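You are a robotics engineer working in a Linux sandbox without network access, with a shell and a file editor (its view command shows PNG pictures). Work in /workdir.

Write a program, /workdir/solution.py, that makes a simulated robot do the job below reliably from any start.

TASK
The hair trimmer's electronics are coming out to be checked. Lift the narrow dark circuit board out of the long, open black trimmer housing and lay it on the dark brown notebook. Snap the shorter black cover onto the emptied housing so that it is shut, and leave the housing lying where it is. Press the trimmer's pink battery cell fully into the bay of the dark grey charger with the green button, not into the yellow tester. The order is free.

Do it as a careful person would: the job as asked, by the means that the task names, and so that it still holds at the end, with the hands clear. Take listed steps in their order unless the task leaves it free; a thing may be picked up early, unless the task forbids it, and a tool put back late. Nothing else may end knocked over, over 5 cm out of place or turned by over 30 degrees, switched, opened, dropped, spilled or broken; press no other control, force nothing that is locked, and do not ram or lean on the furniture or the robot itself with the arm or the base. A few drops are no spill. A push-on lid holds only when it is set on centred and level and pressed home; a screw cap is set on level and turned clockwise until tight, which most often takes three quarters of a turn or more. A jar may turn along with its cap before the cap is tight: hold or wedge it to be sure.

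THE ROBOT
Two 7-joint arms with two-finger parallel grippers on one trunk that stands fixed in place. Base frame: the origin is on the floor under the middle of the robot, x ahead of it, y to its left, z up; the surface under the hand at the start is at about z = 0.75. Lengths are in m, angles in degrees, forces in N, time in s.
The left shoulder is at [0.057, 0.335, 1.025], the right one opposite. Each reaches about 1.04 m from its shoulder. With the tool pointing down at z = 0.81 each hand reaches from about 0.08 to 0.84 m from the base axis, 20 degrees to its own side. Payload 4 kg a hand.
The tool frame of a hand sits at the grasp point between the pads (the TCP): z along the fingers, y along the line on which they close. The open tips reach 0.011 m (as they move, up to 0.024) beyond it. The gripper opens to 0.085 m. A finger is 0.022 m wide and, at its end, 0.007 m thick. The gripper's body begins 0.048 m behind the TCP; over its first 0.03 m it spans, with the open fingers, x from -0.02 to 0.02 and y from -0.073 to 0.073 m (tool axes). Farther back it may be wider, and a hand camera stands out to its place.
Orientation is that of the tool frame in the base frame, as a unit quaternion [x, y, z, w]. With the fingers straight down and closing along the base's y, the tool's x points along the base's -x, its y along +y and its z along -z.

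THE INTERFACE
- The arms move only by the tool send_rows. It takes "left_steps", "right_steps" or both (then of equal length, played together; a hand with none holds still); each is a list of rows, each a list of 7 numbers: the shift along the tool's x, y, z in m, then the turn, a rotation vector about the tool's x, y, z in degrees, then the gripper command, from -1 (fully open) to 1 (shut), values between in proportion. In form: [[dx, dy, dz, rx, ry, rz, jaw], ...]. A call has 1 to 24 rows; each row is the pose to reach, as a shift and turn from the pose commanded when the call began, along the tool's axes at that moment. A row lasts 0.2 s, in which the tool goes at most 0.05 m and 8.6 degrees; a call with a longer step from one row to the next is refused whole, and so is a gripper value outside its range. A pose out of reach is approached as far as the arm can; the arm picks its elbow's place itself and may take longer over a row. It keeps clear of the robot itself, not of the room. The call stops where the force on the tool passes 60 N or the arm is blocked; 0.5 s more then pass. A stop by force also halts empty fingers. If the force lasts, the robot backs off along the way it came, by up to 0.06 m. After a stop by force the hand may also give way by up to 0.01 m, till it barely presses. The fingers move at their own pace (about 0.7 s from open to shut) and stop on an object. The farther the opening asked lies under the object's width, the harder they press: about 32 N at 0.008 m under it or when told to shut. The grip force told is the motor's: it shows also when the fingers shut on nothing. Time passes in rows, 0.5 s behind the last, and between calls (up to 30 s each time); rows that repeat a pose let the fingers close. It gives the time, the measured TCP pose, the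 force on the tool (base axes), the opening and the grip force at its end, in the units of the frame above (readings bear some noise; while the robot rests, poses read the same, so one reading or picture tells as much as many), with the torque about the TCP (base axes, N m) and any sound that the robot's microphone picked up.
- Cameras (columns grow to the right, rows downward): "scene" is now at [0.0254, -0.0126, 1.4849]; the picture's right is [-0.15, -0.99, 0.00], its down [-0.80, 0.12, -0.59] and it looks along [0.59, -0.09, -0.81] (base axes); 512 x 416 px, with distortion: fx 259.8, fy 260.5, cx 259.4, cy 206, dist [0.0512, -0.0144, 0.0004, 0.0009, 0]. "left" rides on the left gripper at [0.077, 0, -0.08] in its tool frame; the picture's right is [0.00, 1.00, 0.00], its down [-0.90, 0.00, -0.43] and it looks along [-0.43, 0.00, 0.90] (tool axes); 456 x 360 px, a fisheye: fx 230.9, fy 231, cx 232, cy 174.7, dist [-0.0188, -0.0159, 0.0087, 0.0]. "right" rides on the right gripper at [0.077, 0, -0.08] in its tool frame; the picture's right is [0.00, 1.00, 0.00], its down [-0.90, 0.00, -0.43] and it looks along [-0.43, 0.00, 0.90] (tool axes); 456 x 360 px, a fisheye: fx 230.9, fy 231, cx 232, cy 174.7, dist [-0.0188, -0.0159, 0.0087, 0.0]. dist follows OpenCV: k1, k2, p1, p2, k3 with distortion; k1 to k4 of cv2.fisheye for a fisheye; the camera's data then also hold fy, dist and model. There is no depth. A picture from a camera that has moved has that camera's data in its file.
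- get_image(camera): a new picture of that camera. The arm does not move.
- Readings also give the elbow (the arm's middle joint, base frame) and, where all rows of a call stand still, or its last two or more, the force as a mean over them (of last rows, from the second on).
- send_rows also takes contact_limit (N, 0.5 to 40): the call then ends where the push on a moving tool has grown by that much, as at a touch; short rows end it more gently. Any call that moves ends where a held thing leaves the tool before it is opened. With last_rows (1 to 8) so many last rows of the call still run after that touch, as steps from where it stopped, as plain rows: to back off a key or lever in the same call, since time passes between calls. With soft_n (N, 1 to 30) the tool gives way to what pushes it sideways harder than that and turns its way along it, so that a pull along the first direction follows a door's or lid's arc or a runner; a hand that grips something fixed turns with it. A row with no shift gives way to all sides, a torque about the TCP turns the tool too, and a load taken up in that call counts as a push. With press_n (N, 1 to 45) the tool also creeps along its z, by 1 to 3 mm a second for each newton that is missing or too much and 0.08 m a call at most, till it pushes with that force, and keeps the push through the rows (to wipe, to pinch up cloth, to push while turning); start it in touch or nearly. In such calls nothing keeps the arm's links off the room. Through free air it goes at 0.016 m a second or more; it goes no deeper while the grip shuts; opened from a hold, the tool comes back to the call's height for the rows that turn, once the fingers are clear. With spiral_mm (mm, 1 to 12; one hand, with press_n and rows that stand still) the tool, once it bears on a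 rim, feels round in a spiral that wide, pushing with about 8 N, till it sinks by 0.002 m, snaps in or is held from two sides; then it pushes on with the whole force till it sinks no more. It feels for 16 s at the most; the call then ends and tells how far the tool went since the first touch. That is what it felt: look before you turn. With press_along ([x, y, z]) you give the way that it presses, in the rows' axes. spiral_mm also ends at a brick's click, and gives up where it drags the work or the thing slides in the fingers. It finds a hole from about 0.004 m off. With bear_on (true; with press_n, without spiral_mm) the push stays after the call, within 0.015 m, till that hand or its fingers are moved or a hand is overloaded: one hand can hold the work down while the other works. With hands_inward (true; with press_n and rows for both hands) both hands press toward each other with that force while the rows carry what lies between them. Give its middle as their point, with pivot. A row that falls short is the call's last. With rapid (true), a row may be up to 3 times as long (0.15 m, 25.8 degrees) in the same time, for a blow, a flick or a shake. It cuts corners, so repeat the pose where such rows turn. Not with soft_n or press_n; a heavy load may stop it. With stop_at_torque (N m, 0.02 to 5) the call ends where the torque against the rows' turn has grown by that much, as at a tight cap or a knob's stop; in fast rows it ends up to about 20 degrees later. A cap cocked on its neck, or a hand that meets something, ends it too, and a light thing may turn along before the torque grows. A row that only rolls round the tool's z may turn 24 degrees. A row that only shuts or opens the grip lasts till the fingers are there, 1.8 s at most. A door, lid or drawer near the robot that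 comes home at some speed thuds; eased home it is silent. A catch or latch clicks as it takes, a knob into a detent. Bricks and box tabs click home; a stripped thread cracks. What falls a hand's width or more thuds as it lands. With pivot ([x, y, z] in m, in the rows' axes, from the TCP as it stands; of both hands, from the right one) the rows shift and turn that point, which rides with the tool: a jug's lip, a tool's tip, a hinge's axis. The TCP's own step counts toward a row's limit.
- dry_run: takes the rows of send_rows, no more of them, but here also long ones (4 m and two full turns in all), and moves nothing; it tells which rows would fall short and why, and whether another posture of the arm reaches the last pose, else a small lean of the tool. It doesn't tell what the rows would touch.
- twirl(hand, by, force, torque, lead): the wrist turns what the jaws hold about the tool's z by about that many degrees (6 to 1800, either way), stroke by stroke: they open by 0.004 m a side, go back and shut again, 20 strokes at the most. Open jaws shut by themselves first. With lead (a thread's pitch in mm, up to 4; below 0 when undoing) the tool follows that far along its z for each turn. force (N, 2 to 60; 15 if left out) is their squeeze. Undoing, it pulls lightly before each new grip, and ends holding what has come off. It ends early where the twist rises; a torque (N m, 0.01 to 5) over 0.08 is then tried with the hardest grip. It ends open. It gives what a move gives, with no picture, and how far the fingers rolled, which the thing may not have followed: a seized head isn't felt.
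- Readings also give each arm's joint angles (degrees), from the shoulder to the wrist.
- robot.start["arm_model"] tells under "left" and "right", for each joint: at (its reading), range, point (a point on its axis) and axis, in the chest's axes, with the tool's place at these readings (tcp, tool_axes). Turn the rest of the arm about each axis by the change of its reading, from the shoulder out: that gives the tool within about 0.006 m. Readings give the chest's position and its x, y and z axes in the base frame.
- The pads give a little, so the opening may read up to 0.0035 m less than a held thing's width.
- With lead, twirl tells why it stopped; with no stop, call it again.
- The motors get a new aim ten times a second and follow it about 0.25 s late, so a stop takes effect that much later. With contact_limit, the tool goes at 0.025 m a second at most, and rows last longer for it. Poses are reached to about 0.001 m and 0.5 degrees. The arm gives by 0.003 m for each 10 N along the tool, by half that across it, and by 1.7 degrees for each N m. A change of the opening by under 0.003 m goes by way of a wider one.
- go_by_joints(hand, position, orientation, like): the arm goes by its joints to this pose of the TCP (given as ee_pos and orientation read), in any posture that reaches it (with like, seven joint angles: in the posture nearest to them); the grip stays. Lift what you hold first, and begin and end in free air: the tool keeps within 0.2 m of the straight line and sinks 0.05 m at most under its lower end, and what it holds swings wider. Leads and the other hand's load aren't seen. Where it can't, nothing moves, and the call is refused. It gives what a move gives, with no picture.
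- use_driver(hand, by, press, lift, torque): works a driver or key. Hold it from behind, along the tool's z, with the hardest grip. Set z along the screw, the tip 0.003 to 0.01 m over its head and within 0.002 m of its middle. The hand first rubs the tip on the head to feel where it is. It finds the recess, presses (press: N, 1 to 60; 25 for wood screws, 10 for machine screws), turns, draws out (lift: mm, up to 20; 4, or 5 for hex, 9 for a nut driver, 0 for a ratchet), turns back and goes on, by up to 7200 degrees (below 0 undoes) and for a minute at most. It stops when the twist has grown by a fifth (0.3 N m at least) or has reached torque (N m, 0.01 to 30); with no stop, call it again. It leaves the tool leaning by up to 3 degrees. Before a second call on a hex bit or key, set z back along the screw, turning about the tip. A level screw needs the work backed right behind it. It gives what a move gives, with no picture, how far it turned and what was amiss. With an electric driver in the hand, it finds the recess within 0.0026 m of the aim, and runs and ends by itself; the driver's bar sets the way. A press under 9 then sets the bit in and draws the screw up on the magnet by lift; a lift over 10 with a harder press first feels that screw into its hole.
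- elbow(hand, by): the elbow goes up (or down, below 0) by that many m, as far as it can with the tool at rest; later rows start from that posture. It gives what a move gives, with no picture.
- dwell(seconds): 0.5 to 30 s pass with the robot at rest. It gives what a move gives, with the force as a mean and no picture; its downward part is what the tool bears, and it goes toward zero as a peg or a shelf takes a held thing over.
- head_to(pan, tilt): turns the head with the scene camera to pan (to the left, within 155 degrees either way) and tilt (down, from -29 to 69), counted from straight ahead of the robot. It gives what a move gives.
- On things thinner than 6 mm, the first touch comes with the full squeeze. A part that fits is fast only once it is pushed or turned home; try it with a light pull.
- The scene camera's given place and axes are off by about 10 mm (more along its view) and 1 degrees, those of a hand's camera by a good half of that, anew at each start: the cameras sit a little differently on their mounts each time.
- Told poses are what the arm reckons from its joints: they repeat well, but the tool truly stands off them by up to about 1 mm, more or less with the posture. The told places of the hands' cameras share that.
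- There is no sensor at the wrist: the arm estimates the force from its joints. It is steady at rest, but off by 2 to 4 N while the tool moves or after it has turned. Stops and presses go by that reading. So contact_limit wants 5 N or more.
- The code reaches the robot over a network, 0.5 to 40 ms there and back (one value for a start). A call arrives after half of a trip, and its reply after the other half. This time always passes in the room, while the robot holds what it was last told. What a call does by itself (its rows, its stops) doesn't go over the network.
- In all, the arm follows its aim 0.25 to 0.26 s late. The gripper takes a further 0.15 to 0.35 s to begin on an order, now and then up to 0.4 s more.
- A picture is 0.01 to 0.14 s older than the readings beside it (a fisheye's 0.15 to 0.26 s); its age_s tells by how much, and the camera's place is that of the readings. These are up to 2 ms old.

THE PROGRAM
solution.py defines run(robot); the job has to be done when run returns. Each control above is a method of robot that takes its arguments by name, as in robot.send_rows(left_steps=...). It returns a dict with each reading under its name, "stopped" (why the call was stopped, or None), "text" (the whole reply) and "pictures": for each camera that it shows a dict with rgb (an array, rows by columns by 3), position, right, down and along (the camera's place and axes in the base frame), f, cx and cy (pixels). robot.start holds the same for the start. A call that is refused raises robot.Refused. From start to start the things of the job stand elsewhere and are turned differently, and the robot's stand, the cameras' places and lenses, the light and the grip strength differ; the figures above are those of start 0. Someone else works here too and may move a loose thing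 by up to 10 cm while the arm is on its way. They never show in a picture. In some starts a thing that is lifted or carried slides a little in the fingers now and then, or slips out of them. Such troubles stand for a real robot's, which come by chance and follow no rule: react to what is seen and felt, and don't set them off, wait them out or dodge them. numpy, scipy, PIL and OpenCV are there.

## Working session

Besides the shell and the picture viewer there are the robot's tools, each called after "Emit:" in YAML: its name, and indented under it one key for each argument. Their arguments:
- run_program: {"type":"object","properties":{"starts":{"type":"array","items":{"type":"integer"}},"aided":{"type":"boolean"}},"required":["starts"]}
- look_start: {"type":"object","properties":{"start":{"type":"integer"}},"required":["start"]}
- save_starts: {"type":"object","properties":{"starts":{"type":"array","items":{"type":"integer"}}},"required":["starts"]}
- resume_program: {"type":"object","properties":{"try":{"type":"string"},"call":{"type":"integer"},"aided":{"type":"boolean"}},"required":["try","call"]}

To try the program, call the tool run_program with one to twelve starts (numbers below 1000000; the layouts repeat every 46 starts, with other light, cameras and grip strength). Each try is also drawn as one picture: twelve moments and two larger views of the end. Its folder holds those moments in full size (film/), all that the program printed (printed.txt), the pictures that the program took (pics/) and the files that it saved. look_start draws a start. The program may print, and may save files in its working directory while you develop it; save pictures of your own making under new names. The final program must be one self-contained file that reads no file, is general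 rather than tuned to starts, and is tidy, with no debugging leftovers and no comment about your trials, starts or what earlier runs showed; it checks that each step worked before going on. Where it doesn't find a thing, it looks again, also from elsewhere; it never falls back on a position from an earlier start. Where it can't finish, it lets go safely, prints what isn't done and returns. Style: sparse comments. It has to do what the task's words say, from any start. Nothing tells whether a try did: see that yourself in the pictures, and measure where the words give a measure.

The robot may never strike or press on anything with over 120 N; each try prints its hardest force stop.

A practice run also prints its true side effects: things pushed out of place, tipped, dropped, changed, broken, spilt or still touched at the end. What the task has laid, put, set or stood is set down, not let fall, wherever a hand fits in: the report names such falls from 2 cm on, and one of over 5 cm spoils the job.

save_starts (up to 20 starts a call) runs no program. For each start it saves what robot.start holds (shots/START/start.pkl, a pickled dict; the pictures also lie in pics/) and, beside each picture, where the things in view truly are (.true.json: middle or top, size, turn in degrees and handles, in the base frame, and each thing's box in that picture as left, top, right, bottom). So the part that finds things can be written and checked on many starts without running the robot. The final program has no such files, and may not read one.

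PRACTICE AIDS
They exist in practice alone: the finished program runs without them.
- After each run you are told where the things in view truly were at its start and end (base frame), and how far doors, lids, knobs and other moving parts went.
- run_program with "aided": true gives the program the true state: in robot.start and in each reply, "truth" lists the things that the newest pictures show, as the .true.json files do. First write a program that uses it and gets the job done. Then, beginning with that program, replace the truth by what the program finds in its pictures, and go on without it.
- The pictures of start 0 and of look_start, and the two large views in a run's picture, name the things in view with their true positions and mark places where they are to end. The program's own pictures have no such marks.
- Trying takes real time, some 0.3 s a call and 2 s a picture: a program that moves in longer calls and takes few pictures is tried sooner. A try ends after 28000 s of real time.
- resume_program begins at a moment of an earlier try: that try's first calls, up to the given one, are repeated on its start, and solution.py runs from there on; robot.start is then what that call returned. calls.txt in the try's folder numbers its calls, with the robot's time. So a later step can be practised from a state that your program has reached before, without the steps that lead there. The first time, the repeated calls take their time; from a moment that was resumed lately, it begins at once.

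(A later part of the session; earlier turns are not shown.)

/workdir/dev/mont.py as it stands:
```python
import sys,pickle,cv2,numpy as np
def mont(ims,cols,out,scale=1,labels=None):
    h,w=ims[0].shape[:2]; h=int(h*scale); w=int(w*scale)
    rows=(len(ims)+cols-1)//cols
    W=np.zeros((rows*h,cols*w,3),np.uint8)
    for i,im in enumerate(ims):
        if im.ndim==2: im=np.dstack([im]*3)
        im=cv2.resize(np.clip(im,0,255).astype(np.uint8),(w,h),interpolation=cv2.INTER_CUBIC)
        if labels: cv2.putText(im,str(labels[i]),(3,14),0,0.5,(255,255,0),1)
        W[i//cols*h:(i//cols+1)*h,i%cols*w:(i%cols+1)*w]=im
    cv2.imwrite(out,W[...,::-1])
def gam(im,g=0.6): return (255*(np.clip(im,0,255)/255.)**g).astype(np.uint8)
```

Emit:
run_program:
  starts: [251,254,255,256,259,260,261,262,263]

```text
start 251: the program ran to its end; ended at 386 s after 283 calls; force stops 0; side effects: none; picture: runs/036_start251/film.png
truly, at the start (base frame, m): circuit board middle [0.37, -0.028, 0.76], turned 90.0 degrees; dark notebook middle [0.378, -0.251, 0.755], turned 140.0 degrees; trimmer housing middle [0.37, -0.049, 0.757], turned 90.0 degrees; battery cell middle [0.423, 0.125, 0.757], turned 163.0 degrees; cell charger bay top [0.583, 0.227, 0.774], turned -136.0 degrees; contact cleaner nozzle middle [0.584, -0.416, 0.964], slid to -0.0 (shut 0.0, open 0.003); cell charger middle [0.571, 0.239, 0.768], turned -136.0 degrees; cell charger plug middle [0.575, 0.427, 0.806], turned 0.0 degrees; notebook cover middle [0.378, -0.251, 0.761], turned to -0.0 degrees (shut 0.0, open 178.0); flux brush middle [0.518, -0.153, 0.754], turned -92.0 degrees; flux tin lid middle [0.584, -0.148, 0.768], turned 90.0 degrees; cell charger cord middle [0.581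, 0.345, 0.758]; flux tin middle [0.584, -0.148, 0.761], turned 90.0 degrees; computer mouse middle [0.585, -0.25, 0.772], turned 174.0 degrees; brass wool pot middle [0.584, -0.068, 0.766], turned 90.0 degrees; stubby screwdriver middle [0.518, -0.31, 0.766], turned 95.0 degrees
truly, at the end (base frame, m): circuit board middle [0.376, -0.254, 0.77], turned 69.0 degrees; dark notebook middle [0.378, -0.251, 0.755], turned 140.0 degrees; trimmer housing middle [0.37, -0.049, 0.757], turned 91.0 degrees; battery cell middle [0.584, 0.226, 0.781], turned -136.0 degrees; cell charger bay top [0.583, 0.227, 0.774], turned -136.0 degrees; contact cleaner nozzle middle [0.584, -0.416, 0.964], slid to -0.0 (shut 0.0, open 0.003); contact cleaner can middle [0.584, -0.408, 0.853], turned 90.0 degrees; notebook cover middle [0.378, -0.251, 0.761], turned to -0.0 degrees (shut 0.0, open 178.0); cell charger plug middle [0.575, 0.427, 0.806], turned 0.0 degrees; stubby screwdriver middle [0.518, -0.31, 0.766], turned 95.0 degrees; clear tape roll middle [0.582, -0.348, 0.762], turned 90.0 degrees; cell charger cord middle [0.581, 0.345, 0.758]; computer mouse middle [0.585, -0.25, 0.772], turned 174.0 degrees; cell charger middle [0.571, 0.239, 0.768], turned -136.0 degrees; stiff cleaning brush middle [0.522, -0.582, 0.754], turned 93.0 degrees; flux brush middle [0.518, -0.153, 0.754], turned -92.0 degrees
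truly, parts that move: contact cleaner nozzle slides from 0 (shut) to 3 (open) mm: -0 at the start, -0 to -0 on the way, -0 at the end; notebook cover turns from 0 (shut) to 178 (open) degrees: -0 at the start, -0 to -0 on the way, -0 at the end; trimmer power button slides from 0 (shut) to 1 (open) mm: -0 at the start, -0 to -0 on the way, -0 at the end; motor spring clip slides from -1 (shut) to 1 (open) mm: -0.6 at the start, -0.6 to -0.6 on the way, -0.6 at the end; circuit board spring contact slides from -1 (shut) to 2 (open) mm: -0.6 at the start, -0.6 to -0.6 on the way, -0.6 at the end; soldering iron button slides from 0 (shut) to 1 (open) mm: -0 at the start, -0 to -0 on the way, -0 at the end; cell tester spring contact slides from -1 (shut) to 2 (open) mm: -0.6 at the start, -0.6 to -0.6 on the way, -0.6 at the end; charger button slides from 0 (shut) to 1 (open) mm: -0 at the start, -0 to -0 on the way, -0 at the end
All three steps are done.

start 254: the program ran to its end; ended at 396 s after 285 calls; force stops 0; side effects: none; picture: runs/036_start254/film.png
truly, at the start (base frame, m): circuit board middle [0.37, 0.022, 0.76], turned 90.0 degrees; dark notebook middle [0.35, -0.291, 0.755], turned -119.0 degrees; trimmer housing middle [0.37, 0.001, 0.757], turned 90.0 degrees; battery cell middle [0.377, 0.343, 0.757], turned 166.0 degrees; cell charger bay top [0.606, 0.274, 0.774], turned -55.0 degrees; flux brush middle [0.518, -0.103, 0.754], turned -92.0 degrees; flux tin lid middle [0.584, -0.098, 0.768], turned 90.0 degrees; flux tin middle [0.584, -0.098, 0.761], turned 90.0 degrees; brass wool pot middle [0.584, -0.018, 0.766], turned 90.0 degrees; contact cleaner nozzle middle [0.584, -0.366, 0.964], slid to -0.0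 (shut 0.0, open 0.003); computer mouse middle [0.585, -0.2, 0.772], turned 174.0 degrees; cordless soldering iron middle [0.654, -0.05, 0.784], turned 90.0 degrees; stubby screwdriver middle [0.518, -0.26, 0.766], turned 95.0 degrees; soldering iron stand middle [0.654, -0.078, 0.77], turned 90.0 degrees; cell charger middle [0.592, 0.264, 0.768], turned -55.0 degrees; contact cleaner can middle [0.584, -0.358, 0.853], turned 90.0 degrees
truly, at the end (base frame, m): circuit board middle [0.349, -0.295, 0.77], turned 64.0 degrees; dark notebook middle [0.35, -0.291, 0.755], turned -119.0 degrees; trimmer housing middle [0.371, 0.002, 0.757], turned 92.0 degrees; battery cell middle [0.607, 0.274, 0.781], turned -55.0 degrees; cell charger bay top [0.606, 0.274, 0.774], turned -55.0 degrees; contact cleaner nozzle middle [0.584, -0.366, 0.964], slid to -0.0 (shut 0.0, open 0.003); contact cleaner can middle [0.584, -0.358, 0.853], turned 90.0 degrees; notebook cover middle [0.35, -0.291, 0.761], turned to -0.0 degrees (shut 0.0, open 178.0); cell charger plug middle [0.575, 0.477, 0.806], turned 0.0 degrees; stubby screwdriver middle [0.518, -0.26, 0.766], turned 95.0 degrees; cell charger cord middle [0.546, 0.395, 0.757]; stiff cleaning brush middle [0.522, -0.532, 0.754], turned 93.0 degrees; clear tape roll middle [0.582, -0.298, 0.762], turned 90.0 degrees; cell charger middle [0.593, 0.264, 0.768], turned -55.0 degrees; thermal pad blister pack middle [0.62, -0.435, 0.756], turned 78.0 degrees; computer mouse middle [0.585, -0.2, 0.772], turned 174.0 degrees
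truly, parts that move: contact cleaner nozzle slides from 0 (shut) to 3 (open) mm: -0 at the start, -0 to -0 on the way, -0 at the end; notebook cover turns from 0 (shut) to 178 (open) degrees: -0 at the start, -0 to -0 on the way, -0 at the end; trimmer power button slides from 0 (shut) to 1 (open) mm: -0 at the start, -0 to -0 on the way, -0 at the end; motor spring clip slides from -1 (shut) to 1 (open) mm: -0.6 at the start, -0.6 to -0.6 on the way, -0.6 at the end; circuit board spring contact slides from -1 (shut) to 2 (open) mm: -0.6 at the start, -0.6 to -0.6 on the way, -0.6 at the end; soldering iron button slides from 0 (shut) to 1 (open) mm: -0 at the start, -0 to -0 on the way, -0 at the end; cell tester spring contact slides from -1 (shut) to 2 (open) mm: -0.6 at the start, -0.6 to -0.6 on the way, -0.6 at the end; charger button slides from 0 (shut) to 1 (open) mm: -0 at the start, -0 to -0 on the way, -0 at the end
All three steps are done.

start 255: the program ran to its end; ended at 567 s after 402 calls; force stops 0; side effects: none; picture: runs/036_start255/film.png
truly, at the start (base frame, m): circuit board middle [0.42, -0.028, 0.76], turned 90.0 degrees; dark notebook middle [0.402, -0.323, 0.755], turned -97.0 degrees; trimmer housing middle [0.42, -0.049, 0.757], turned 90.0 degrees; battery cell middle [0.511, 0.214, 0.757], turned -6.0 degrees; cell charger bay top [0.655, 0.329, 0.774], turned 2.0 degrees; flux brush middle [0.568, -0.153, 0.754], turned -92.0 degrees; contact cleaner nozzle middle [0.634, -0.416, 0.964], slid to -0.0 (shut 0.0, open 0.003); flux tin lid middle [0.634, -0.148, 0.768], turned 90.0 degrees; computer mouse middle [0.635, -0.25, 0.772], turned 174.0 degrees; flux tin middle [0.634, -0.148, 0.761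], turned 90.0 degrees; stubby screwdriver middle [0.568, -0.31, 0.766], turned 95.0 degrees; brass wool pot middle [0.634, -0.068, 0.766], turned 90.0 degrees; contact cleaner can middle [0.634, -0.408, 0.853], turned 90.0 degrees; cordless soldering iron middle [0.704, -0.1, 0.784], turned 90.0 degrees; notebook cover middle [0.402, -0.323, 0.761], turned to -0.0 degrees (shut 0.0, open 178.0); clear tape roll middle [0.632, -0.348, 0.762], turned 90.0 degrees
truly, at the end (base frame, m): circuit board middle [0.402, -0.327, 0.77], turned 57.0 degrees; dark notebook middle [0.402, -0.323, 0.755], turned -97.0 degrees; trimmer housing middle [0.421, -0.047, 0.757], turned 91.0 degrees; battery cell middle [0.656, 0.329, 0.781], turned 2.0 degrees; cell charger bay top [0.656, 0.329, 0.774], turned 2.0 degrees; circuit board spring contact middle [0.389, -0.341, 0.769], slid to -0.0006 (shut -0.001, open 0.002); contact cleaner nozzle middle [0.634, -0.416, 0.964], slid to -0.0 (shut 0.0, open 0.003); notebook cover middle [0.402, -0.323, 0.761], turned to -0.0 degrees (shut 0.0, open 178.0); contact cleaner can middle [0.634, -0.408, 0.853], turned 90.0 degrees; stubby screwdriver middle [0.568, -0.31, 0.766], turned 95.0 degrees; cell charger plug middle [0.625, 0.427, 0.806], turned 0.0 degrees; cell charger cord middle [0.583, 0.36, 0.759]; charger button middle [0.627, 0.299, 0.775], slid to -0.0 (shut 0.0, open 0.001); clear tape roll middle [0.632, -0.348, 0.762], turned 90.0 degrees; computer mouse middle [0.635, -0.25, 0.772], turned 174.0 degrees; motor spring clip middle [0.435, -0.092, 0.758], slid to -0.0006 (shut -0.001, open 0.001)
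truly, parts that move: contact cleaner nozzle slides from 0 (shut) to 3 (open) mm: -0 at the start, -0 to -0 on the way, -0 at the end; notebook cover turns from 0 (shut) to 178 (open) degrees: -0 at the start, -0 to -0 on the way, -0 at the end; trimmer power button slides from 0 (shut) to 1 (open) mm: -0 at the start, -0 to -0 on the way, -0 at the end; motor spring clip slides from -1 (shut) to 1 (open) mm: -0.6 at the start, -0.6 to -0.6 on the way, -0.6 at the end; circuit board spring contact slides from -1 (shut) to 2 (open) mm: -0.6 at the start, -0.6 to -0.6 on the way, -0.6 at the end; soldering iron button slides from 0 (shut) to 1 (open) mm: -0 at the start, -0 to -0 on the way, -0 at the end; charger button slides from 0 (shut) to 1 (open) mm: -0 at the start, -0 to -0 on the way, -0 at the end; cell tester spring contact slides from -1 (shut) to 2 (open) mm: -0.6 at the start, -0.6 to -0.6 on the way, -0.6 at the end
Setback: the cover slipped out of the fingers.
Setback: the cover is not to be seen.
Setback: the cover is not to be seen.
Setback: the cover is not to be seen.
Setback: the cover is not to be seen.
Setback: the cover is not to be seen.
Not done: the cover is not on the housing.

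start 256: the program ran to its end; ended at 417 s after 294 calls; force stops 0; side effects: none; picture: runs/036_start256/film.png
truly, at the start (base frame, m): circuit board middle [0.42, 0.022, 0.76], turned 90.0 degrees; dark notebook middle [0.451, -0.43, 0.755], turned 37.0 degrees; trimmer housing middle [0.42, 0.001, 0.757], turned 90.0 degrees; battery cell middle [0.341, -0.016, 0.757], turned 100.0 degrees; cell charger bay top [0.652, 0.378, 0.774], turned 13.0 degrees; contact cleaner nozzle middle [0.634, -0.366, 0.964], slid to -0.0 (shut 0.0, open 0.003); contact cleaner can middle [0.634, -0.358, 0.853], turned 90.0 degrees; stubby screwdriver middle [0.568, -0.26, 0.766], turned 95.0 degrees; trimmer cover middle [0.37, 0.151, 0.758], turned 90.0 degrees; computer mouse middle [0.635, -0.2, 0.772], turned 174.0 degrees; trimmer power button middle [0.368, 0.122, 0.761], slid to -0.0 (shut 0.0, open 0.001); flux brush middle [0.568, -0.103, 0.754], turned -92.0 degrees; flux tin lid middle [0.634, -0.098, 0.768], turned 90.0 degrees; clear tape roll middle [0.632, -0.298, 0.762], turned 90.0 degrees; flux tin middle [0.634, -0.098, 0.761], turned 90.0 degrees; cell charger cord middle [0.585, 0.404, 0.762]
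truly, at the end (base frame, m): circuit board middle [0.454, -0.436, 0.77], turned 41.0 degrees; dark notebook middle [0.451, -0.43, 0.755], turned 37.0 degrees; trimmer housing middle [0.42, 0.001, 0.757], turned 90.0 degrees; battery cell middle [0.654, 0.378, 0.781], turned 12.0 degrees; cell charger bay top [0.654, 0.379, 0.774], turned 12.0 degrees; contact cleaner nozzle middle [0.634, -0.366, 0.964], slid to -0.0 (shut 0.0, open 0.003); notebook cover middle [0.451, -0.43, 0.761], turned to -0.0 degrees (shut 0.0, open 178.0); contact cleaner can middle [0.634, -0.358, 0.853], turned 90.0 degrees; cell charger cord middle [0.586, 0.404, 0.762]; cell charger plug middle [0.625, 0.477, 0.806], turned 0.0 degrees; stubby screwdriver middle [0.568, -0.26, 0.766], turned 95.0 degrees; stiff cleaning brush middle [0.572, -0.532, 0.754], turned 93.0 degrees; clear tape roll middle [0.632, -0.298, 0.762], turned 90.0 degrees; cell charger middle [0.657, 0.362, 0.768], turned 12.0 degrees; computer mouse middle [0.635, -0.2, 0.772], turned 174.0 degrees; thermal pad blister pack middle [0.67, -0.435, 0.756], turned 78.0 degrees
truly, parts that move: contact cleaner nozzle slides from 0 (shut) to 3 (open) mm: -0 at the start, -0 to -0 on the way, -0 at the end; trimmer power button slides from 0 (shut) to 1 (open) mm: -0 at the start, -0 to -0 on the way, -0 at the end; notebook cover turns from 0 (shut) to 178 (open) degrees: -0 at the start, -0 to -0 on the way, -0 at the end; circuit board spring contact slides from -1 (shut) to 2 (open) mm: -0.6 at the start, -0.6 to -0.6 on the way, -0.6 at the end; motor spring clip slides from -1 (shut) to 1 (open) mm: -0.6 at the start, -0.6 to -0.6 on the way, -0.6 at the end; charger button slides from 0 (shut) to 1 (open) mm: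 -0 at the start, -0 to -0 on the way, -0 at the end; cell tester spring contact slides from -1 (shut) to 2 (open) mm: -0.6 at the start, -0.6 to -0.6 on the way, -0.6 at the end; cell charger spring contact slides from -1 (shut) to 2 (open) mm: -0.6 at the start, -0.6 to 0.5 on the way, 0.5 at the end
All three steps are done.

start 259: the program ran to its end; ended at 419 s after 290 calls; force stops 0; side effects: none; picture: runs/036_start259/film.png
truly, at the start (base frame, m): circuit board middle [0.37, 0.022, 0.76], turned 90.0 degrees; dark notebook middle [0.294, -0.181, 0.755], turned 114.0 degrees; trimmer housing middle [0.37, 0.001, 0.757], turned 90.0 degrees; battery cell middle [0.331, 0.241, 0.757], turned -51.0 degrees; cell charger bay top [0.611, 0.378, 0.774], turned -16.0 degrees; flux tin lid middle [0.584, -0.098, 0.768], turned 90.0 degrees; cell charger plug middle [0.575, 0.477, 0.806], turned 0.0 degrees; flux tin middle [0.584, -0.098, 0.761], turned 90.0 degrees; flux brush middle [0.518, -0.103, 0.754], turned -92.0 degrees; cordless soldering iron middle [0.654, -0.05, 0.784], turned 90.0 degrees; brass wool pot middle [0.584, -0.018, 0.766], turned 90.0 degrees; computer mouse middle [0.585, -0.2, 0.772], turned 174.0 degrees; charger button middle [0.574, 0.358, 0.775], slid to -0.0 (shut 0.0, open 0.001); soldering iron stand middle [0.654, -0.078, 0.77], turned 90.0 degrees; cell charger cord middle [0.532, 0.42, 0.757]; contact cleaner nozzle middle [0.584, -0.366, 0.964], slid to -0.0 (shut 0.0, open 0.003)
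truly, at the end (base frame, m): circuit board middle [0.294, -0.183, 0.77], turned 87.0 degrees; dark notebook middle [0.294, -0.181, 0.755], turned 114.0 degrees; trimmer housing middle [0.37, 0.001, 0.757], turned 90.0 degrees; battery cell middle [0.611, 0.379, 0.781], turned 164.0 degrees; cell charger bay top [0.611, 0.379, 0.774], turned -16.0 degrees; contact cleaner nozzle middle [0.584, -0.366, 0.964], slid to -0.0 (shut 0.0, open 0.003); contact cleaner can middle [0.584, -0.358, 0.853], turned 90.0 degrees; cell charger plug middle [0.575, 0.477, 0.806], turned 0.0 degrees; cell charger cord middle [0.532, 0.42, 0.757]; stubby screwdriver middle [0.518, -0.26, 0.766], turned 95.0 degrees; notebook cover middle [0.294, -0.181, 0.761], turned to -0.0 degrees (shut 0.0, open 178.0); stiff cleaning brush middle [0.522, -0.532, 0.754], turned 93.0 degrees; clear tape roll middle [0.582, -0.298, 0.762], turned 90.0 degrees; cell charger middle [0.607, 0.363, 0.768], turned -16.0 degrees; thermal pad blister pack middle [0.62, -0.435, 0.756], turned 78.0 degrees; computer mouse middle [0.585, -0.2, 0.772], turned 174.0 degrees
truly, parts that move: charger button slides from 0 (shut) to 1 (open) mm: -0 at the start, -0 to -0 on the way, -0 at the end; contact cleaner nozzle slides from 0 (shut) to 3 (open) mm: -0 at the start, -0 to -0 on the way, -0 at the end; notebook cover turns from 0 (shut) to 178 (open) degrees: -0 at the start, -0 to -0 on the way, -0 at the end; trimmer power button slides from 0 (shut) to 1 (open) mm: -0 at the start, -0 to -0 on the way, -0 at the end; circuit board spring contact slides from -1 (shut) to 2 (open) mm: -0.6 at the start, -0.6 to -0.6 on the way, -0.6 at the end; motor spring clip slides from -1 (shut) to 1 (open) mm: -0.6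 at the start, -0.6 to -0.6 on the way, -0.6 at the end; soldering iron button slides from 0 (shut) to 1 (open) mm: -0 at the start, -0 to -0 on the way, -0 at the end; cell tester spring contact slides from -1 (shut) to 2 (open) mm: -0.6 at the start, -0.6 to -0.6 on the way, -0.6 at the end
All three steps are done.

start 260: the program ran to its end; ended at 406 s after 293 calls; force stops 0; side effects: none; picture: runs/036_start260/film.png
truly, at the start (base frame, m): circuit board middle [0.42, 0.022, 0.76], turned 90.0 degrees; dark notebook middle [0.316, -0.088, 0.755], turned -7.0 degrees; trimmer housing middle [0.42, 0.001, 0.757], turned 90.0 degrees; battery cell middle [0.527, 0.266, 0.757], turned 48.0 degrees; cell charger bay top [0.621, 0.324, 0.774], turned 174.0 degrees; cell charger plug middle [0.625, 0.477, 0.806], turned 0.0 degrees; notebook cover middle [0.316, -0.088, 0.761], turned to -0.0 degrees (shut 0.0, open 178.0); circuit board spring contact middle [0.417, 0.003, 0.759], slid to -0.0006 (shut -0.001, open 0.002); cell charger middle [0.623, 0.341, 0.768], turned 174.0 degrees; trimmer power button middle [0.369, 0.122, 0.761], slid to -0.0 (shut 0.0, open 0.001); cell charger cord middle [0.678, 0.402, 0.756]; trimmer cover middle [0.37, 0.151, 0.758], turned 90.0 degrees; flux brush middle [0.568, -0.103, 0.754], turned -92.0 degrees; flux tin lid middle [0.634, -0.098, 0.768], turned 90.0 degrees; brass wool pot middle [0.634, -0.018, 0.766], turned 90.0 degrees; flux tin middle [0.634, -0.098, 0.761], turned 90.0 degrees
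truly, at the end (base frame, m): circuit board middle [0.33, -0.119, 0.77], turned 94.0 degrees; dark notebook middle [0.329, -0.116, 0.755], turned -7.0 degrees; trimmer housing middle [0.42, 0.001, 0.757], turned 92.0 degrees; battery cell middle [0.621, 0.324, 0.781], turned 174.0 degrees; cell charger bay top [0.621, 0.324, 0.774], turned 174.0 degrees; contact cleaner nozzle middle [0.634, -0.366, 0.964], slid to -0.0 (shut 0.0, open 0.003); contact cleaner can middle [0.634, -0.358, 0.853], turned 90.0 degrees; circuit board button middle [0.33, -0.147, 0.766], slid to -0.0 (shut 0.0, open 0.0); cell charger plug middle [0.625, 0.477, 0.806], turned 0.0 degrees; stubby screwdriver middle [0.568, -0.26, 0.766], turned 95.0 degrees; circuit board spring contact middle [0.328, -0.138, 0.769], slid to -0.0006 (shut -0.001, open 0.002); cell charger middle [0.623, 0.341, 0.768], turned 174.0 degrees; notebook cover middle [0.329, -0.116, 0.761], turned to -0.0 degrees (shut 0.0, open 178.0); stiff cleaning brush middle [0.572, -0.532, 0.754], turned 93.0 degrees; clear tape roll middle [0.632, -0.298, 0.762], turned 90.0 degrees; computer mouse middle [0.635, -0.2, 0.772], turned 174.0 degrees
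truly, parts that move: notebook cover turns from 0 (shut) to 178 (open) degrees: -0 at the start, -0 to -0 on the way, -0 at the end; circuit board spring contact slides from -1 (shut) to 2 (open) mm: -0.6 at the start, -0.6 to -0.6 on the way, -0.6 at the end; trimmer power button slides from 0 (shut) to 1 (open) mm: -0 at the start, -0 to -0 on the way, -0 at the end; contact cleaner nozzle slides from 0 (shut) to 3 (open) mm: -0 at the start, -0 to -0 on the way, -0 at the end; motor spring clip slides from -1 (shut) to 1 (open) mm: -0.6 at the start, -0.6 to -0.6 on the way, -0.6 at the end; soldering iron button slides from 0 (shut) to 1 (open) mm: -0 at the start, -0 to -0 on the way, -0 at the end; charger button slides from 0 (shut) to 1 (open) mm: -0 at the start, -0 to -0 on the way, -0 at the end; cell charger spring contact slides from -1 (shut) to 2 (open) mm: -0.6 at the start, -0.6 to -0.1 on the way, -0.1 at the end
All three steps are done.

start 261: the program ran to its end; ended at 396 s after 291 calls; force stops 0; side effects: none; picture: runs/036_start261/film.png
truly, at the start (base frame, m): circuit board middle [0.37, 0.022, 0.76], turned 90.0 degrees; dark notebook middle [0.384, -0.358, 0.755], turned 30.0 degrees; trimmer housing middle [0.37, 0.001, 0.757], turned 90.0 degrees; battery cell middle [0.317, 0.323, 0.757], turned 166.0 degrees; cell charger bay top [0.598, 0.377, 0.774], turned 28.0 degrees; flux tin lid middle [0.584, -0.098, 0.768], turned 90.0 degrees; cordless soldering iron middle [0.654, -0.05, 0.784], turned 90.0 degrees; flux tin middle [0.584, -0.098, 0.761], turned 90.0 degrees; flux brush middle [0.518, -0.103, 0.754], turned -92.0 degrees; brass wool pot middle [0.584, -0.018, 0.766], turned 90.0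 degrees; computer mouse middle [0.585, -0.2, 0.772], turned 174.0 degrees; contact cleaner nozzle middle [0.584, -0.366, 0.964], slid to -0.0 (shut 0.0, open 0.003); soldering iron stand middle [0.654, -0.078, 0.77], turned 90.0 degrees; charger button middle [0.585, 0.337, 0.775], slid to -0.0 (shut 0.0, open 0.001); cell charger cord middle [0.543, 0.395, 0.765]; stubby screwdriver middle [0.518, -0.26, 0.766], turned 95.0 degrees
truly, at the end (base frame, m): circuit board middle [0.383, -0.36, 0.77], turned 50.0 degrees; dark notebook middle [0.384, -0.358, 0.755], turned 30.0 degrees; trimmer housing middle [0.37, 0.0, 0.757], turned 90.0 degrees; battery cell middle [0.6, 0.377, 0.781], turned 28.0 degrees; cell charger bay top [0.599, 0.377, 0.774], turned 28.0 degrees; contact cleaner nozzle middle [0.584, -0.366, 0.964], slid to -0.0 (shut 0.0, open 0.003); notebook cover middle [0.384, -0.358, 0.761], turned to -0.0 degrees (shut 0.0, open 178.0); contact cleaner can middle [0.584, -0.358, 0.853], turned 90.0 degrees; cell charger plug middle [0.575, 0.477, 0.806], turned 0.0 degrees; cell charger cord middle [0.543, 0.395, 0.765]; stubby screwdriver middle [0.518, -0.26, 0.766], turned 95.0 degrees; charger button middle [0.586, 0.337, 0.775], slid to -0.0 (shut 0.0, open 0.001); stiff cleaning brush middle [0.522, -0.532, 0.754], turned 93.0 degrees; clear tape roll middle [0.582, -0.298, 0.762], turned 90.0 degrees; cell charger middle [0.607, 0.362, 0.768], turned 28.0 degrees; thermal pad blister pack middle [0.62, -0.435, 0.756], turned 78.0 degrees
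truly, parts that move: contact cleaner nozzle slides from 0 (shut) to 3 (open) mm: -0 at the start, -0 to -0 on the way, -0 at the end; charger button slides from 0 (shut) to 1 (open) mm: -0 at the start, -0 to -0 on the way, -0 at the end; notebook cover turns from 0 (shut) to 178 (open) degrees: -0 at the start, -0 to -0 on the way, -0 at the end; trimmer power button slides from 0 (shut) to 1 (open) mm: -0 at the start, -0 to -0 on the way, -0 at the end; motor spring clip slides from -1 (shut) to 1 (open) mm: -0.6 at the start, -0.6 to -0.6 on the way, -0.6 at the end; soldering iron button slides from 0 (shut) to 1 (open) mm: -0 at the start, -0 to -0 on the way, -0 at the end; circuit board spring contact slides from -1 (shut) to 2 (open) mm: -0.6 at the start, -0.6 to -0.6 on the way, -0.6 at the end; cell tester spring contact slides from -1 (shut) to 2 (open) mm: -0.6 at the start, -0.6 to -0.6 on the way, -0.6 at the end
All three steps are done.

start 262: the program ran to its end; ended at 669 s after 476 calls; force stops 0; side effects: none; picture: runs/036_start262/film.png
truly, at the start (base frame, m): circuit board middle [0.37, 0.022, 0.76], turned 90.0 degrees; dark notebook middle [0.4, -0.198, 0.755], turned -103.0 degrees; trimmer housing middle [0.37, 0.001, 0.757], turned 90.0 degrees; battery cell middle [0.452, -0.002, 0.757], turned 81.0 degrees; cell charger bay top [0.607, 0.379, 0.774], turned -2.0 degrees; contact cleaner nozzle middle [0.584, -0.366, 0.964], slid to -0.0 (shut 0.0, open 0.003); notebook cover middle [0.4, -0.198, 0.761], turned to -0.0 degrees (shut 0.0, open 178.0); flux brush middle [0.518, -0.103, 0.754], turned -92.0 degrees; contact cleaner can middle [0.584, -0.358, 0.853], turned 90.0 degrees; flux tin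 lid middle [0.584, -0.098, 0.768], turned 90.0 degrees; computer mouse middle [0.585, -0.2, 0.772], turned 174.0 degrees; stubby screwdriver middle [0.518, -0.26, 0.766], turned 95.0 degrees; cell charger plug middle [0.575, 0.477, 0.806], turned 0.0 degrees; cell charger cord middle [0.533, 0.413, 0.758]; flux tin middle [0.584, -0.098, 0.761], turned 90.0 degrees; cell charger middle [0.606, 0.362, 0.768], turned -2.0 degrees
truly, at the end (base frame, m): circuit board middle [0.399, -0.201, 0.77], turned 77.0 degrees; dark notebook middle [0.4, -0.198, 0.755], turned -103.0 degrees; trimmer housing middle [0.369, 0.001, 0.757], turned 91.0 degrees; battery cell middle [0.589, 0.332, 0.781], turned 8.0 degrees; cell charger bay top [0.607, 0.379, 0.774], turned -2.0 degrees; contact cleaner nozzle middle [0.584, -0.366, 0.964], slid to -0.0 (shut 0.0, open 0.003); contact cleaner can middle [0.584, -0.358, 0.853], turned 90.0 degrees; cell charger plug middle [0.575, 0.477, 0.806], turned 0.0 degrees; cell charger cord middle [0.533, 0.413, 0.758]; notebook cover middle [0.4, -0.198, 0.761], turned to -0.0 degrees (shut 0.0, open 178.0); stubby screwdriver middle [0.518, -0.26, 0.766], turned 95.0 degrees; stiff cleaning brush middle [0.522, -0.532, 0.754], turned 93.0 degrees; clear tape roll middle [0.582, -0.298, 0.762], turned 90.0 degrees; cell charger middle [0.606, 0.362, 0.768], turned -2.0 degrees; thermal pad blister pack middle [0.62, -0.435, 0.756], turned 78.0 degrees; computer mouse middle [0.585, -0.2, 0.772], turned 174.0 degrees
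truly, parts that move: contact cleaner nozzle slides from 0 (shut) to 3 (open) mm: -0 at the start, -0 to -0 on the way, -0 at the end; notebook cover turns from 0 (shut) to 178 (open) degrees: -0 at the start, -0 to -0 on the way, -0 at the end; trimmer power button slides from 0 (shut) to 1 (open) mm: -0 at the start, -0 to -0 on the way, -0 at the end; motor spring clip slides from -1 (shut) to 1 (open) mm: -0.6 at the start, -0.6 to -0.6 on the way, -0.6 at the end; circuit board spring contact slides from -1 (shut) to 2 (open) mm: -0.6 at the start, -0.6 to -0.6 on the way, -0.6 at the end; soldering iron button slides from 0 (shut) to 1 (open) mm: -0 at the start, -0 to -0 on the way, -0 at the end; charger button slides from 0 (shut) to 1 (open) mm: -0 at the start, -0 to -0 on the way, -0 at the end; cell tester spring contact slides from -1 (shut) to 2 (open) mm: -0.6 at the start, -0.6 to -0.6 on the way, -0.6 at the end
Setback: the cell slipped out of the fingers.
Setback: the cell is not to be seen.
Setback: the cell is not to be seen.
Setback: the cell is not to be seen.
Setback: the cell is not to be seen.
Setback: the cell is not to be seen.
Not done: the cell is not in the charger.

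start 263: the program ran to its end; ended at 419 s after 306 calls; force stops 0; side effects: none; picture: runs/036_start263/film.png
truly, at the start (base frame, m): circuit board middle [0.42, -0.028, 0.76], turned 90.0 degrees; dark notebook middle [0.358, -0.212, 0.755], turned -4.0 degrees; trimmer housing middle [0.42, -0.049, 0.757], turned 90.0 degrees; battery cell middle [0.514, -0.118, 0.757], turned -67.0 degrees; cell charger bay top [0.653, 0.309, 0.774], turned -180.0 degrees; contact cleaner nozzle middle [0.634, -0.416, 0.964], slid to -0.0 (shut 0.0, open 0.003); stubby screwdriver middle [0.568, -0.31, 0.766], turned 95.0 degrees; contact cleaner can middle [0.634, -0.408, 0.853], turned 90.0 degrees; computer mouse middle [0.635, -0.25, 0.772], turned 174.0 degrees; notebook cover middle [0.358, -0.212, 0.761], turned to -0.0 degrees (shut 0.0, open 178.0); flux brush middle [0.568, -0.153, 0.754], turned -92.0 degrees; flux tin lid middle [0.634, -0.148, 0.768], turned 90.0 degrees; flux tin middle [0.634, -0.148, 0.761], turned 90.0 degrees; clear tape roll middle [0.632, -0.348, 0.762], turned 90.0 degrees; trimmer cover middle [0.37, 0.101, 0.758], turned 90.0 degrees; cell charger middle [0.653, 0.326, 0.768], turned -180.0 degrees
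truly, at the end (base frame, m): circuit board middle [0.357, -0.215, 0.77], turned 77.0 degrees; dark notebook middle [0.358, -0.212, 0.755], turned -4.0 degrees; trimmer housing middle [0.42, -0.049, 0.757], turned 91.0 degrees; battery cell middle [0.654, 0.309, 0.781], turned -180.0 degrees; cell charger bay top [0.654, 0.309, 0.774], turned -180.0 degrees; contact cleaner nozzle middle [0.634, -0.416, 0.964], slid to -0.0 (shut 0.0, open 0.003); notebook cover middle [0.358, -0.212, 0.761], turned to -0.0 degrees (shut 0.0, open 178.0); contact cleaner can middle [0.634, -0.408, 0.853], turned 90.0 degrees; stubby screwdriver middle [0.568, -0.31, 0.766], turned 95.0 degrees; cell charger plug middle [0.625, 0.427, 0.806], turned 0.0 degrees; clear tape roll middle [0.632, -0.348, 0.762], turned 90.0 degrees; computer mouse middle [0.635, -0.25, 0.772], turned 174.0 degrees; cell charger middle [0.654, 0.326, 0.768], turned -180.0 degrees; motor spring clip middle [0.434, -0.094, 0.758], slid to -0.0006 (shut -0.001, open 0.001); stiff cleaning brush middle [0.572, -0.582, 0.754], turned 93.0 degrees; flux brush middle [0.568, -0.153, 0.754], turned -92.0 degrees
truly, parts that move: contact cleaner nozzle slides from 0 (shut) to 3 (open) mm: -0 at the start, -0 to -0 on the way, -0 at the end; notebook cover turns from 0 (shut) to 178 (open) degrees: -0 at the start, -0 to -0 on the way, -0 at the end; trimmer power button slides from 0 (shut) to 1 (open) mm: -0 at the start, -0 to -0 on the way, -0 at the end; motor spring clip slides from -1 (shut) to 1 (open) mm: -0.6 at the start, -0.6 to -0.6 on the way, -0.6 at the end; circuit board spring contact slides from -1 (shut) to 2 (open) mm: -0.6 at the start, -0.6 to -0.6 on the way, -0.6 at the end; soldering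 iron button slides from 0 (shut) to 1 (open) mm: -0 at the start, -0 to -0 on the way, -0 at the end; charger button slides from 0 (shut) to 1 (open) mm: -0 at the start, -0 to -0 on the way, -0 at the end; cell charger spring contact slides from -1 (shut) to 2 (open) mm: -0.6 at the start, -0.6 to -0.6 on the way, -0.6 at the end
All three steps are done.
```

```bash
cd /workdir && grep -n -B12 -A14 -m1 "slipped" runs/036_start255/log.txt | cut -c1-200; echo; grep -n -B8 -A14 -m1 "slipped" runs/036_start262/log.txt | cut -c1-200; cat dev/sv.py; cat dev/lib.py
```

```text
32-[199 v33]    right stopped=stopped in row 5 (right hand): the force on the tool changed by as much as was asked; the commanded pose now lies on the row's line, as far along as the tool got [] at (4
33-[201 v33] lay_down goal (403.1 -323.3 793.4) y-33.1 t1.4
34-[205 v34] confirm notebook True from (402.7 -323.1 750.5) y82.9 t0.4 -> (403.3 -323.2 750.4) y82.9 t0.1 [1.0, 1.0, 1.0]
35-[208 v35] confirm board True from (402.5 -323.4 763.7) y57.0 t1.8 -> (403.6 -323.7 760.9) y56.7 t2.4 [0.93, 0.93, 0.27]
36-[210 v35]    park right range [[-46.0, 1.0, -52.0, 72.0, -11.0, 18.0, -89.0], [69.0, 47.0, 25.0, 132.0, 37.0, 86.0, 146.0]]
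37-[210 v35] unwind left [5.8, -0.3, 15.6, 106.2, 0.0, 74.0, 146.4]
38-[214 v36] confirm housing True from (420.1 -48.2 749.2) y90.2 t0.0 -> (420.8 -47.9 750.4) y91.1 t0.0 [0.97, 0.96, 0.74]
39-[225 v38]    settle housing (420.2 -48.1 750.4) y91.6 t0.0 m[0.76, 0.93] sh0.16
40-[230 v39] confirm cover True from (369.9 102.4 756.1) y89.7 t4.6 -> (369.5 101.2 755.3) y89.8 t4.9 [1.0, 0.79, 0.7]
41-[242 v41]    settle cover (369.7 100.9 755.8) y89.9 t5.0 m[0.82, 1.0] sh0.19
42-[247 v42]    settle cover (369.7 100.8 755.7) y89.9 t4.9 m[0.82, 1.0, 1.0] sh0.22
43-[251 v42] pick cover w0.0323 j [40.0, 32.0, 10.0, 120.0, -21.0, 27.0, 77.0]
44:[253 v42] send FAILED the cover slipped out of the fingers
45-Setback: the cover slipped out of the fingers.
46-[254 v42]    right stopped=stopped in row 2 (left hand): the held thing left the tool; the commanded pose is now the measured one [] at (360.0 -379.9 1049.8) y-43.5 t0.2 j [-41.0, 1.0, -31.0, 105.0
47-[254 v42]    park right range [[-46.0, 1.0, -52.0, 72.0, -11.0, 18.0, -89.0], [69.0, 47.0, 25.0, 132.0, 37.0, 86.0, 146.0]]
48-[254 v42] unwind left [55.4, 43.1, 17.5, 93.6, -16.9, 45.5, 58.1]
49-[260 v43] confirm cover False from (419.8 -26.1 754.5) y0.0 t5.0 ->  [0.8, 0.62, 0.52]
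50-[283 v50] confirm cover False from (419.8 -26.1 754.5) y0.0 t5.0 ->  [0.82, 0.71, 0.49]
51-Setback: the cover is not to be seen.
52-[284 v50]    park right range [[-46.0, 1.0, -52.0, 72.0, -11.0, 18.0, -89.0], [69.0, 47.0, 25.0, 132.0, 37.0, 86.0, 146.0]]
53-[284 v50] unwind left [42.1, 40.5, -0.4, 82.4, 0.4, 57.1, 147.0]
54-[287 v51] confirm cover False from (419.8 -26.1 754.5) y0.0 t5.0 ->  [0.83, 0.61, 0.51]
55-[310 v58] confirm cover False from (419.8 -26.1 754.5) y0.0 t5.0 ->  [0.79, 0.61, 0.56]
56-Setback: the cover is not to be seen.
57-[311 v58]    park right range [[-46.0, 1.0, -52.0, 72.0, -11.0, 18.0, -89.0], [69.0, 47.0, 25.0, 132.0, 37.0, 86.0, 146.0]]
58-[311 v58] unwind left [45.7, 40.3, 5.9, 82.7, -4.6, 57.1, 151.3]

4-[38 v7] calibrate left (5.8 -0.6 5.7) r[-0.4, -0.1, 0.1] housing (371.2 1.6 750.4) y90.6 t0.1 m[0.93, 0.95, 0.73, 0.95, 0.9, 0.89] sh0.43 sw-0.27
5-[49 v10] confirm charger True from (606.4 362.4 777.8) y-1.5 t1.4 -> (606.7 362.6 777.4) y-1.6 t1.2 [0.92, 0.52, 0.33]
6-[57 v12]    settle charger (606.9 362.8 776.8) y-1.6 t0.6 m[0.89, 0.96] sh0.11
7-[61 v13] confirm cell True from (455.0 -0.9 757.8) y81.5 t0.1 -> (452.9 -1.3 759.3) y81.3 t0.0 [1.0, 1.0, 0.43]
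8-[73 v15]    settle cell (452.7 -2.0 759.3) y81.0 t0.2 m[1.0, 1.0] sh0.33
9-[79 v16]    settle cell (452.8 -1.7 759.3) y81.0 t0.1 m[1.0, 1.0, 1.0] sh0.54
10-[83 v16] pick cell w0.014 j [66.0, 51.0, 46.0, 92.0, -42.0, 56.0, -88.0]
11-[85 v16]    left stopped=stopped in row 20 (left hand): the held thing left the tool; the commanded pose is now the measured one [] at (595.5 350.1 828.1) y-174.8 t0.6 j [12.0, 45.0, 26.0, 85.0, -2
12:[85 v16] send FAILED the cell slipped out of the fingers
13-Setback: the cell slipped out of the fingers.
14-[86 v16]    park right range [[-31.0, -1.0, -40.0, 81.0, -0.0, 74.0, 143.0], [-3.0, 18.0, -21.0, 105.0, 12.0, 85.0, 147.0]]
15-[86 v16] unwind left [12.1, 44.9, 25.5, 85.4, -22.5, 55.0, 14.9]
16-[91 v17] confirm charger True from (606.9 362.8 776.8) y-1.6 t0.6 -> (606.8 362.5 777.0) y-1.6 t1.0 [0.85, 0.85, 0.45]
17-[99 v19]    settle charger (606.8 362.7 776.5) y-1.7 t0.4 m[0.84, 0.9] sh0.28
18-[103 v20] confirm cell False from (595.9 349.9 757.0) y0.0 t0.0 ->  [0.38, 0.37, 0.2]
19-[123 v26] confirm cell False from (611.9 333.2 758.5) y8.0 t0.2 ->  [0.37, 0.37, 0.23]
20-[131 v28] confirm cell False from (604.7 362.5 760.1) y11.9 t0.1 ->  [0.53, 0.53, 0.21]
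21-[136 v29] confirm cell False from (595.9 349.9 757.0) y0.0 t0.0 ->  [0.38, 0.36, 0.25]
22-Setback: the cell is not to be seen.
23-[137 v29]    park right range [[-31.0, -1.0, -40.0, 81.0, -0.0, 74.0, 143.0], [-3.0, 18.0, -21.0, 105.0, 12.0, 85.0, 147.0]]
24-[137 v29] unwind left [-6.5, 45.6, -3.8, 75.8, 3.1, 58.7, 145.3]
25-[141 v30] confirm charger True from (606.8 362.7 776.5) y-1.7 t0.4 -> (606.7 362.7 777.2) y-1.7 t1.0 [0.85, 0.85, 0.48]
26-[149 v32]    settle charger (607.0 362.6 776.7) y-1.7 t0.4 m[0.81, 0.89] sh0.12
from lib import *
V=loadrun(int(sys.argv[1]),int(sys.argv[2])); I=[int(a) for a in sys.argv[3:]]
mont([gam(V[i].rgb,0.7) for i in I],min(3,len(I)),'a.png',1 if len(I)>2 else 1.5,[f'v{i} {V[i].log["hand"]}' for i in I])
import sys,glob,pickle,json
sys.path.insert(0,'/workdir/dev')
from mont import *
exec(compile(''.join(open(f).read() for f in sorted(glob.glob('/workdir/src/*.py'))),'sol','exec'))
def save(im,p): cv2.imwrite(p,np.ascontiguousarray(im[...,::-1]))
def mkview(pic,mount): return View(pic,mount,Pose(pic['p'],pic['R']),pic['width'])
def mount0():
    he,D,pts=pickle.load(open('/workdir/dev/cal7.pkl','rb')); m=Mount(); m.offset=Pose(he[:3],turn(he[3:6])); m.known=True; return m
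def draw(fit,i=0,k=3,crop=True,mask=False):
    v=fit.views[i]; im=cv2.resize(gam(v.rgb*((0.6+0.4*v.clear[...,None]) if mask else 1),0.55),None,fx=k,fy=k,interpolation=cv2.INTER_CUBIC); t=fit.traces[i]
    if not len(t): return im
    at=v.project(fit.pose(t[:,:3])+fit.shifts[i])
    for a,f,m in zip(at,t,fit.misses[i]):
        cv2.circle(im,tuple(((a+.5)*k*4-2).astype(int)),5,(0,255,0) if abs(m)<f[8] else (255,0,0),-1,cv2.LINE_AA,2)
    if crop:
        c=((at.min(0)+at.max(0))/2*k).astype(int); h=int(np.ptp(at,axis=0).max()*k/2+15*k)
        im=np.pad(im,((h,h),(h,h),(0,0)))[max(c[1],0):max(c[1],0)+2*h,max(c[0],0):max(c[0],0)+2*h]; im=cv2.resize(im,(440,440),interpolation=cv2.INTER_AREA)
    return im
def ps(P): return f"{np.round(P.p*1000,2).tolist()} yaw {P.yaw:.2f} tilt {P.tilt:.2f}"
class _R:
    start={h+k:v for h in('left','right') for k,v in {'_ee_pos':[0,0,0],'_orientation':[0,1,0,0],'_force':[0,0,0],'_grip_width':.085,'_joint angles':[0]*7}.items()}|{'text':''}
def things():
    j=Job(_R); return {k:v for k,v in vars(j).items() if isinstance(v,Thing)}
TN=dict(housing='trimmer housing',cover='trimmer cover',cell='battery cell',charger='cell charger',notebook='dark notebook',board='circuit board')
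def loadrun(run,start=None):
    d=glob.glob(f'/workdir/runs/{run:03d}_'+('*' if start is None else f'start{start}'))[0]; L=pickle.load(open(d+'/log.pkl','rb'))
    fs=[f for f in sorted(glob.glob(d+'/pics/*.png')) if '/000_' not in f]; V=[]
    for l,f in zip(L,fs[-len(L):]):
        p=json.load(open(f[:-3]+'json')); p['rgb']=cv2.imread(f)[...,::-1]; p.setdefault('f',p.get('fx'))
        m=Mount(); m.offset=Pose(*l['off']); m.known=l['known']; v=View(p,m,Pose(*l['tool']),l['width']); v.log=l; V.append(v)
    return V
```

View /workdir/runs/036_start255/film.png

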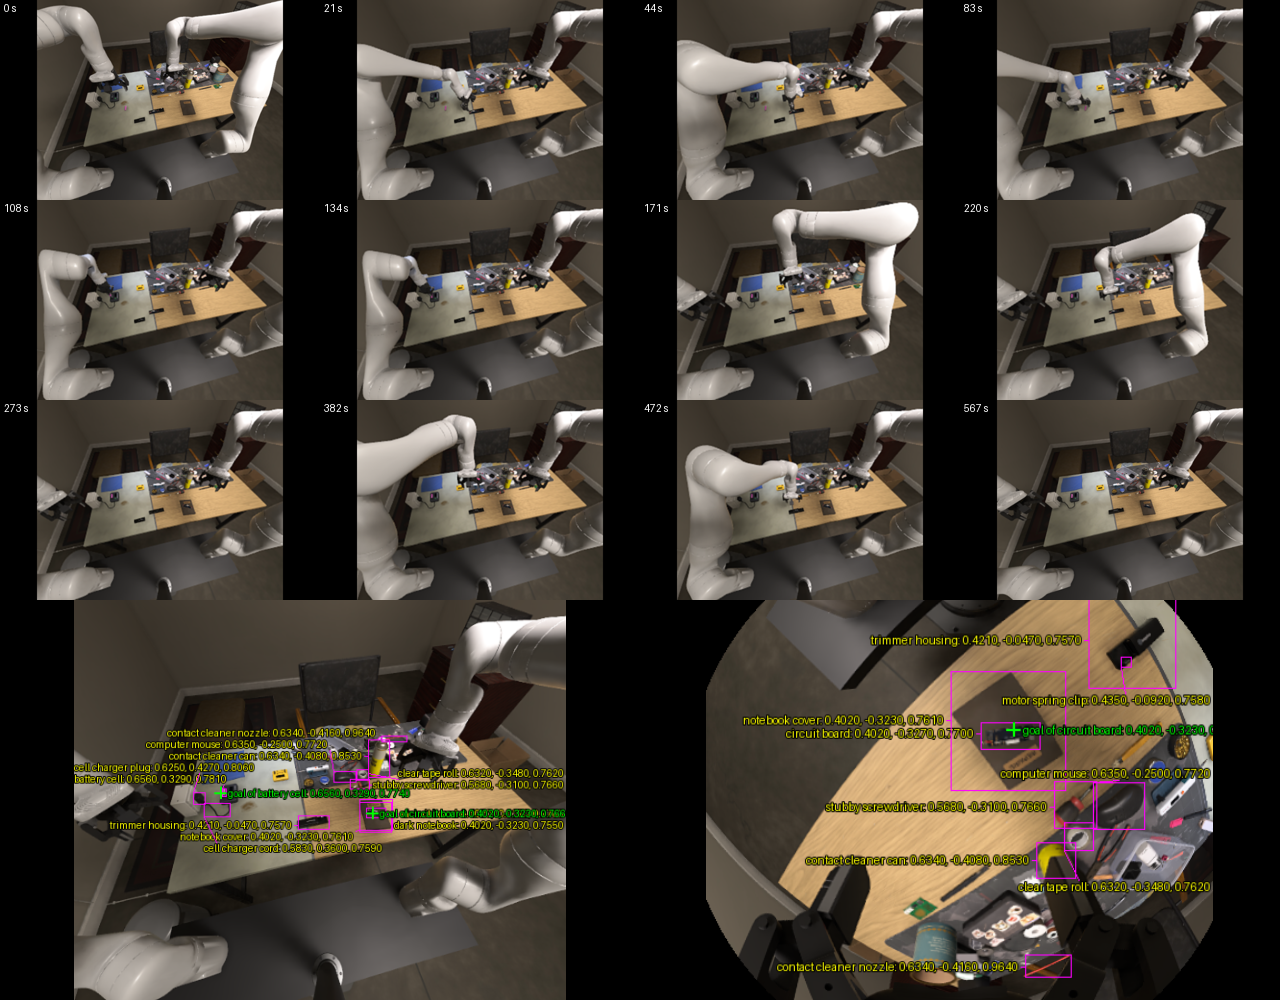

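View /workdir/runs/036_start262/film.png

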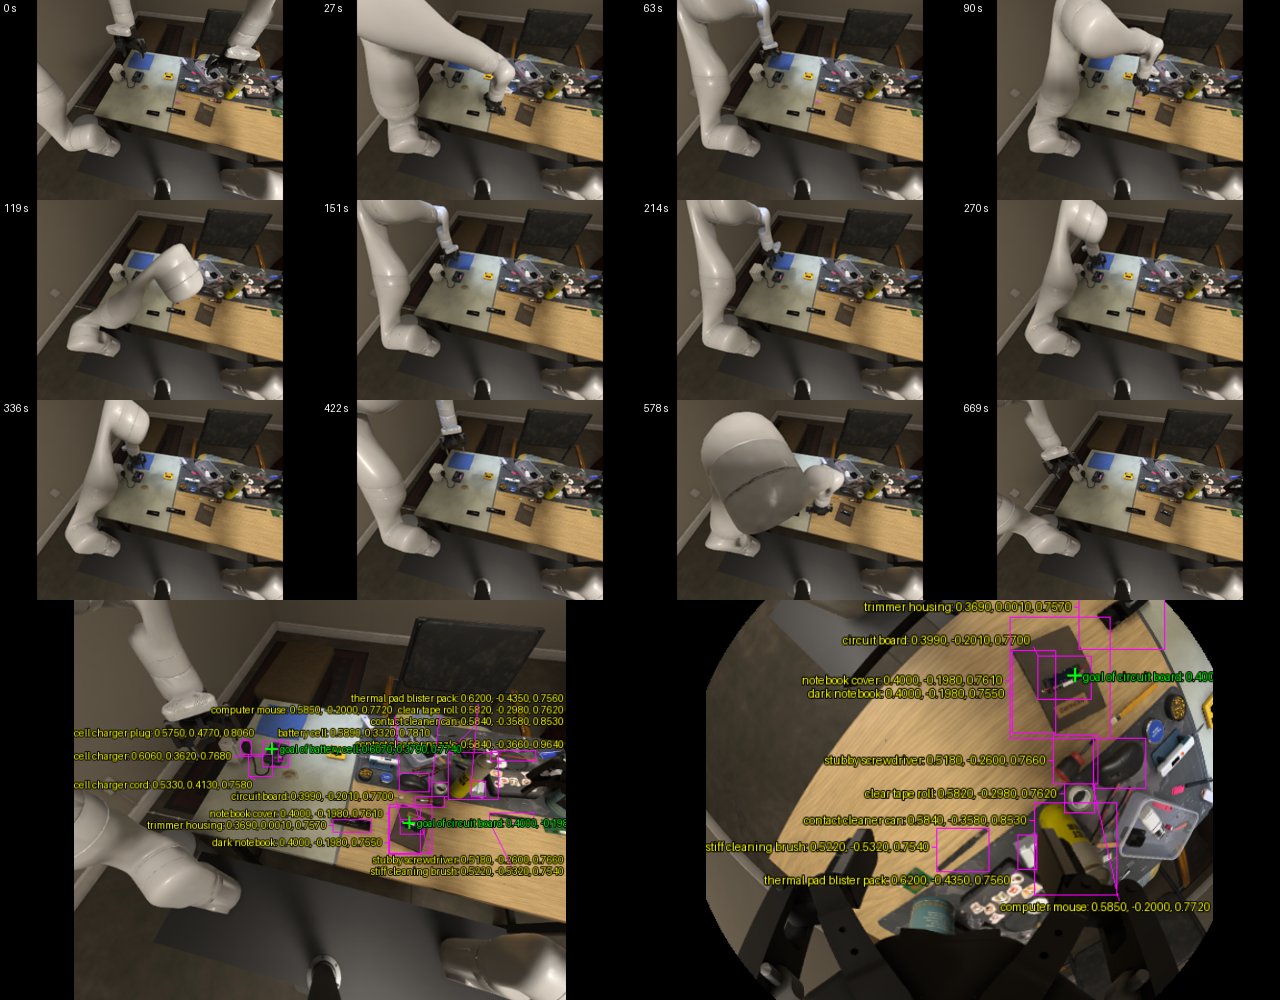

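```bash
cd /workdir/dev && python sv.py 36 255 43 44 50 51 && cp a.png b.png && python sv.py 36 262 19 20 21 26 28 29
```

```text
(no output)
```

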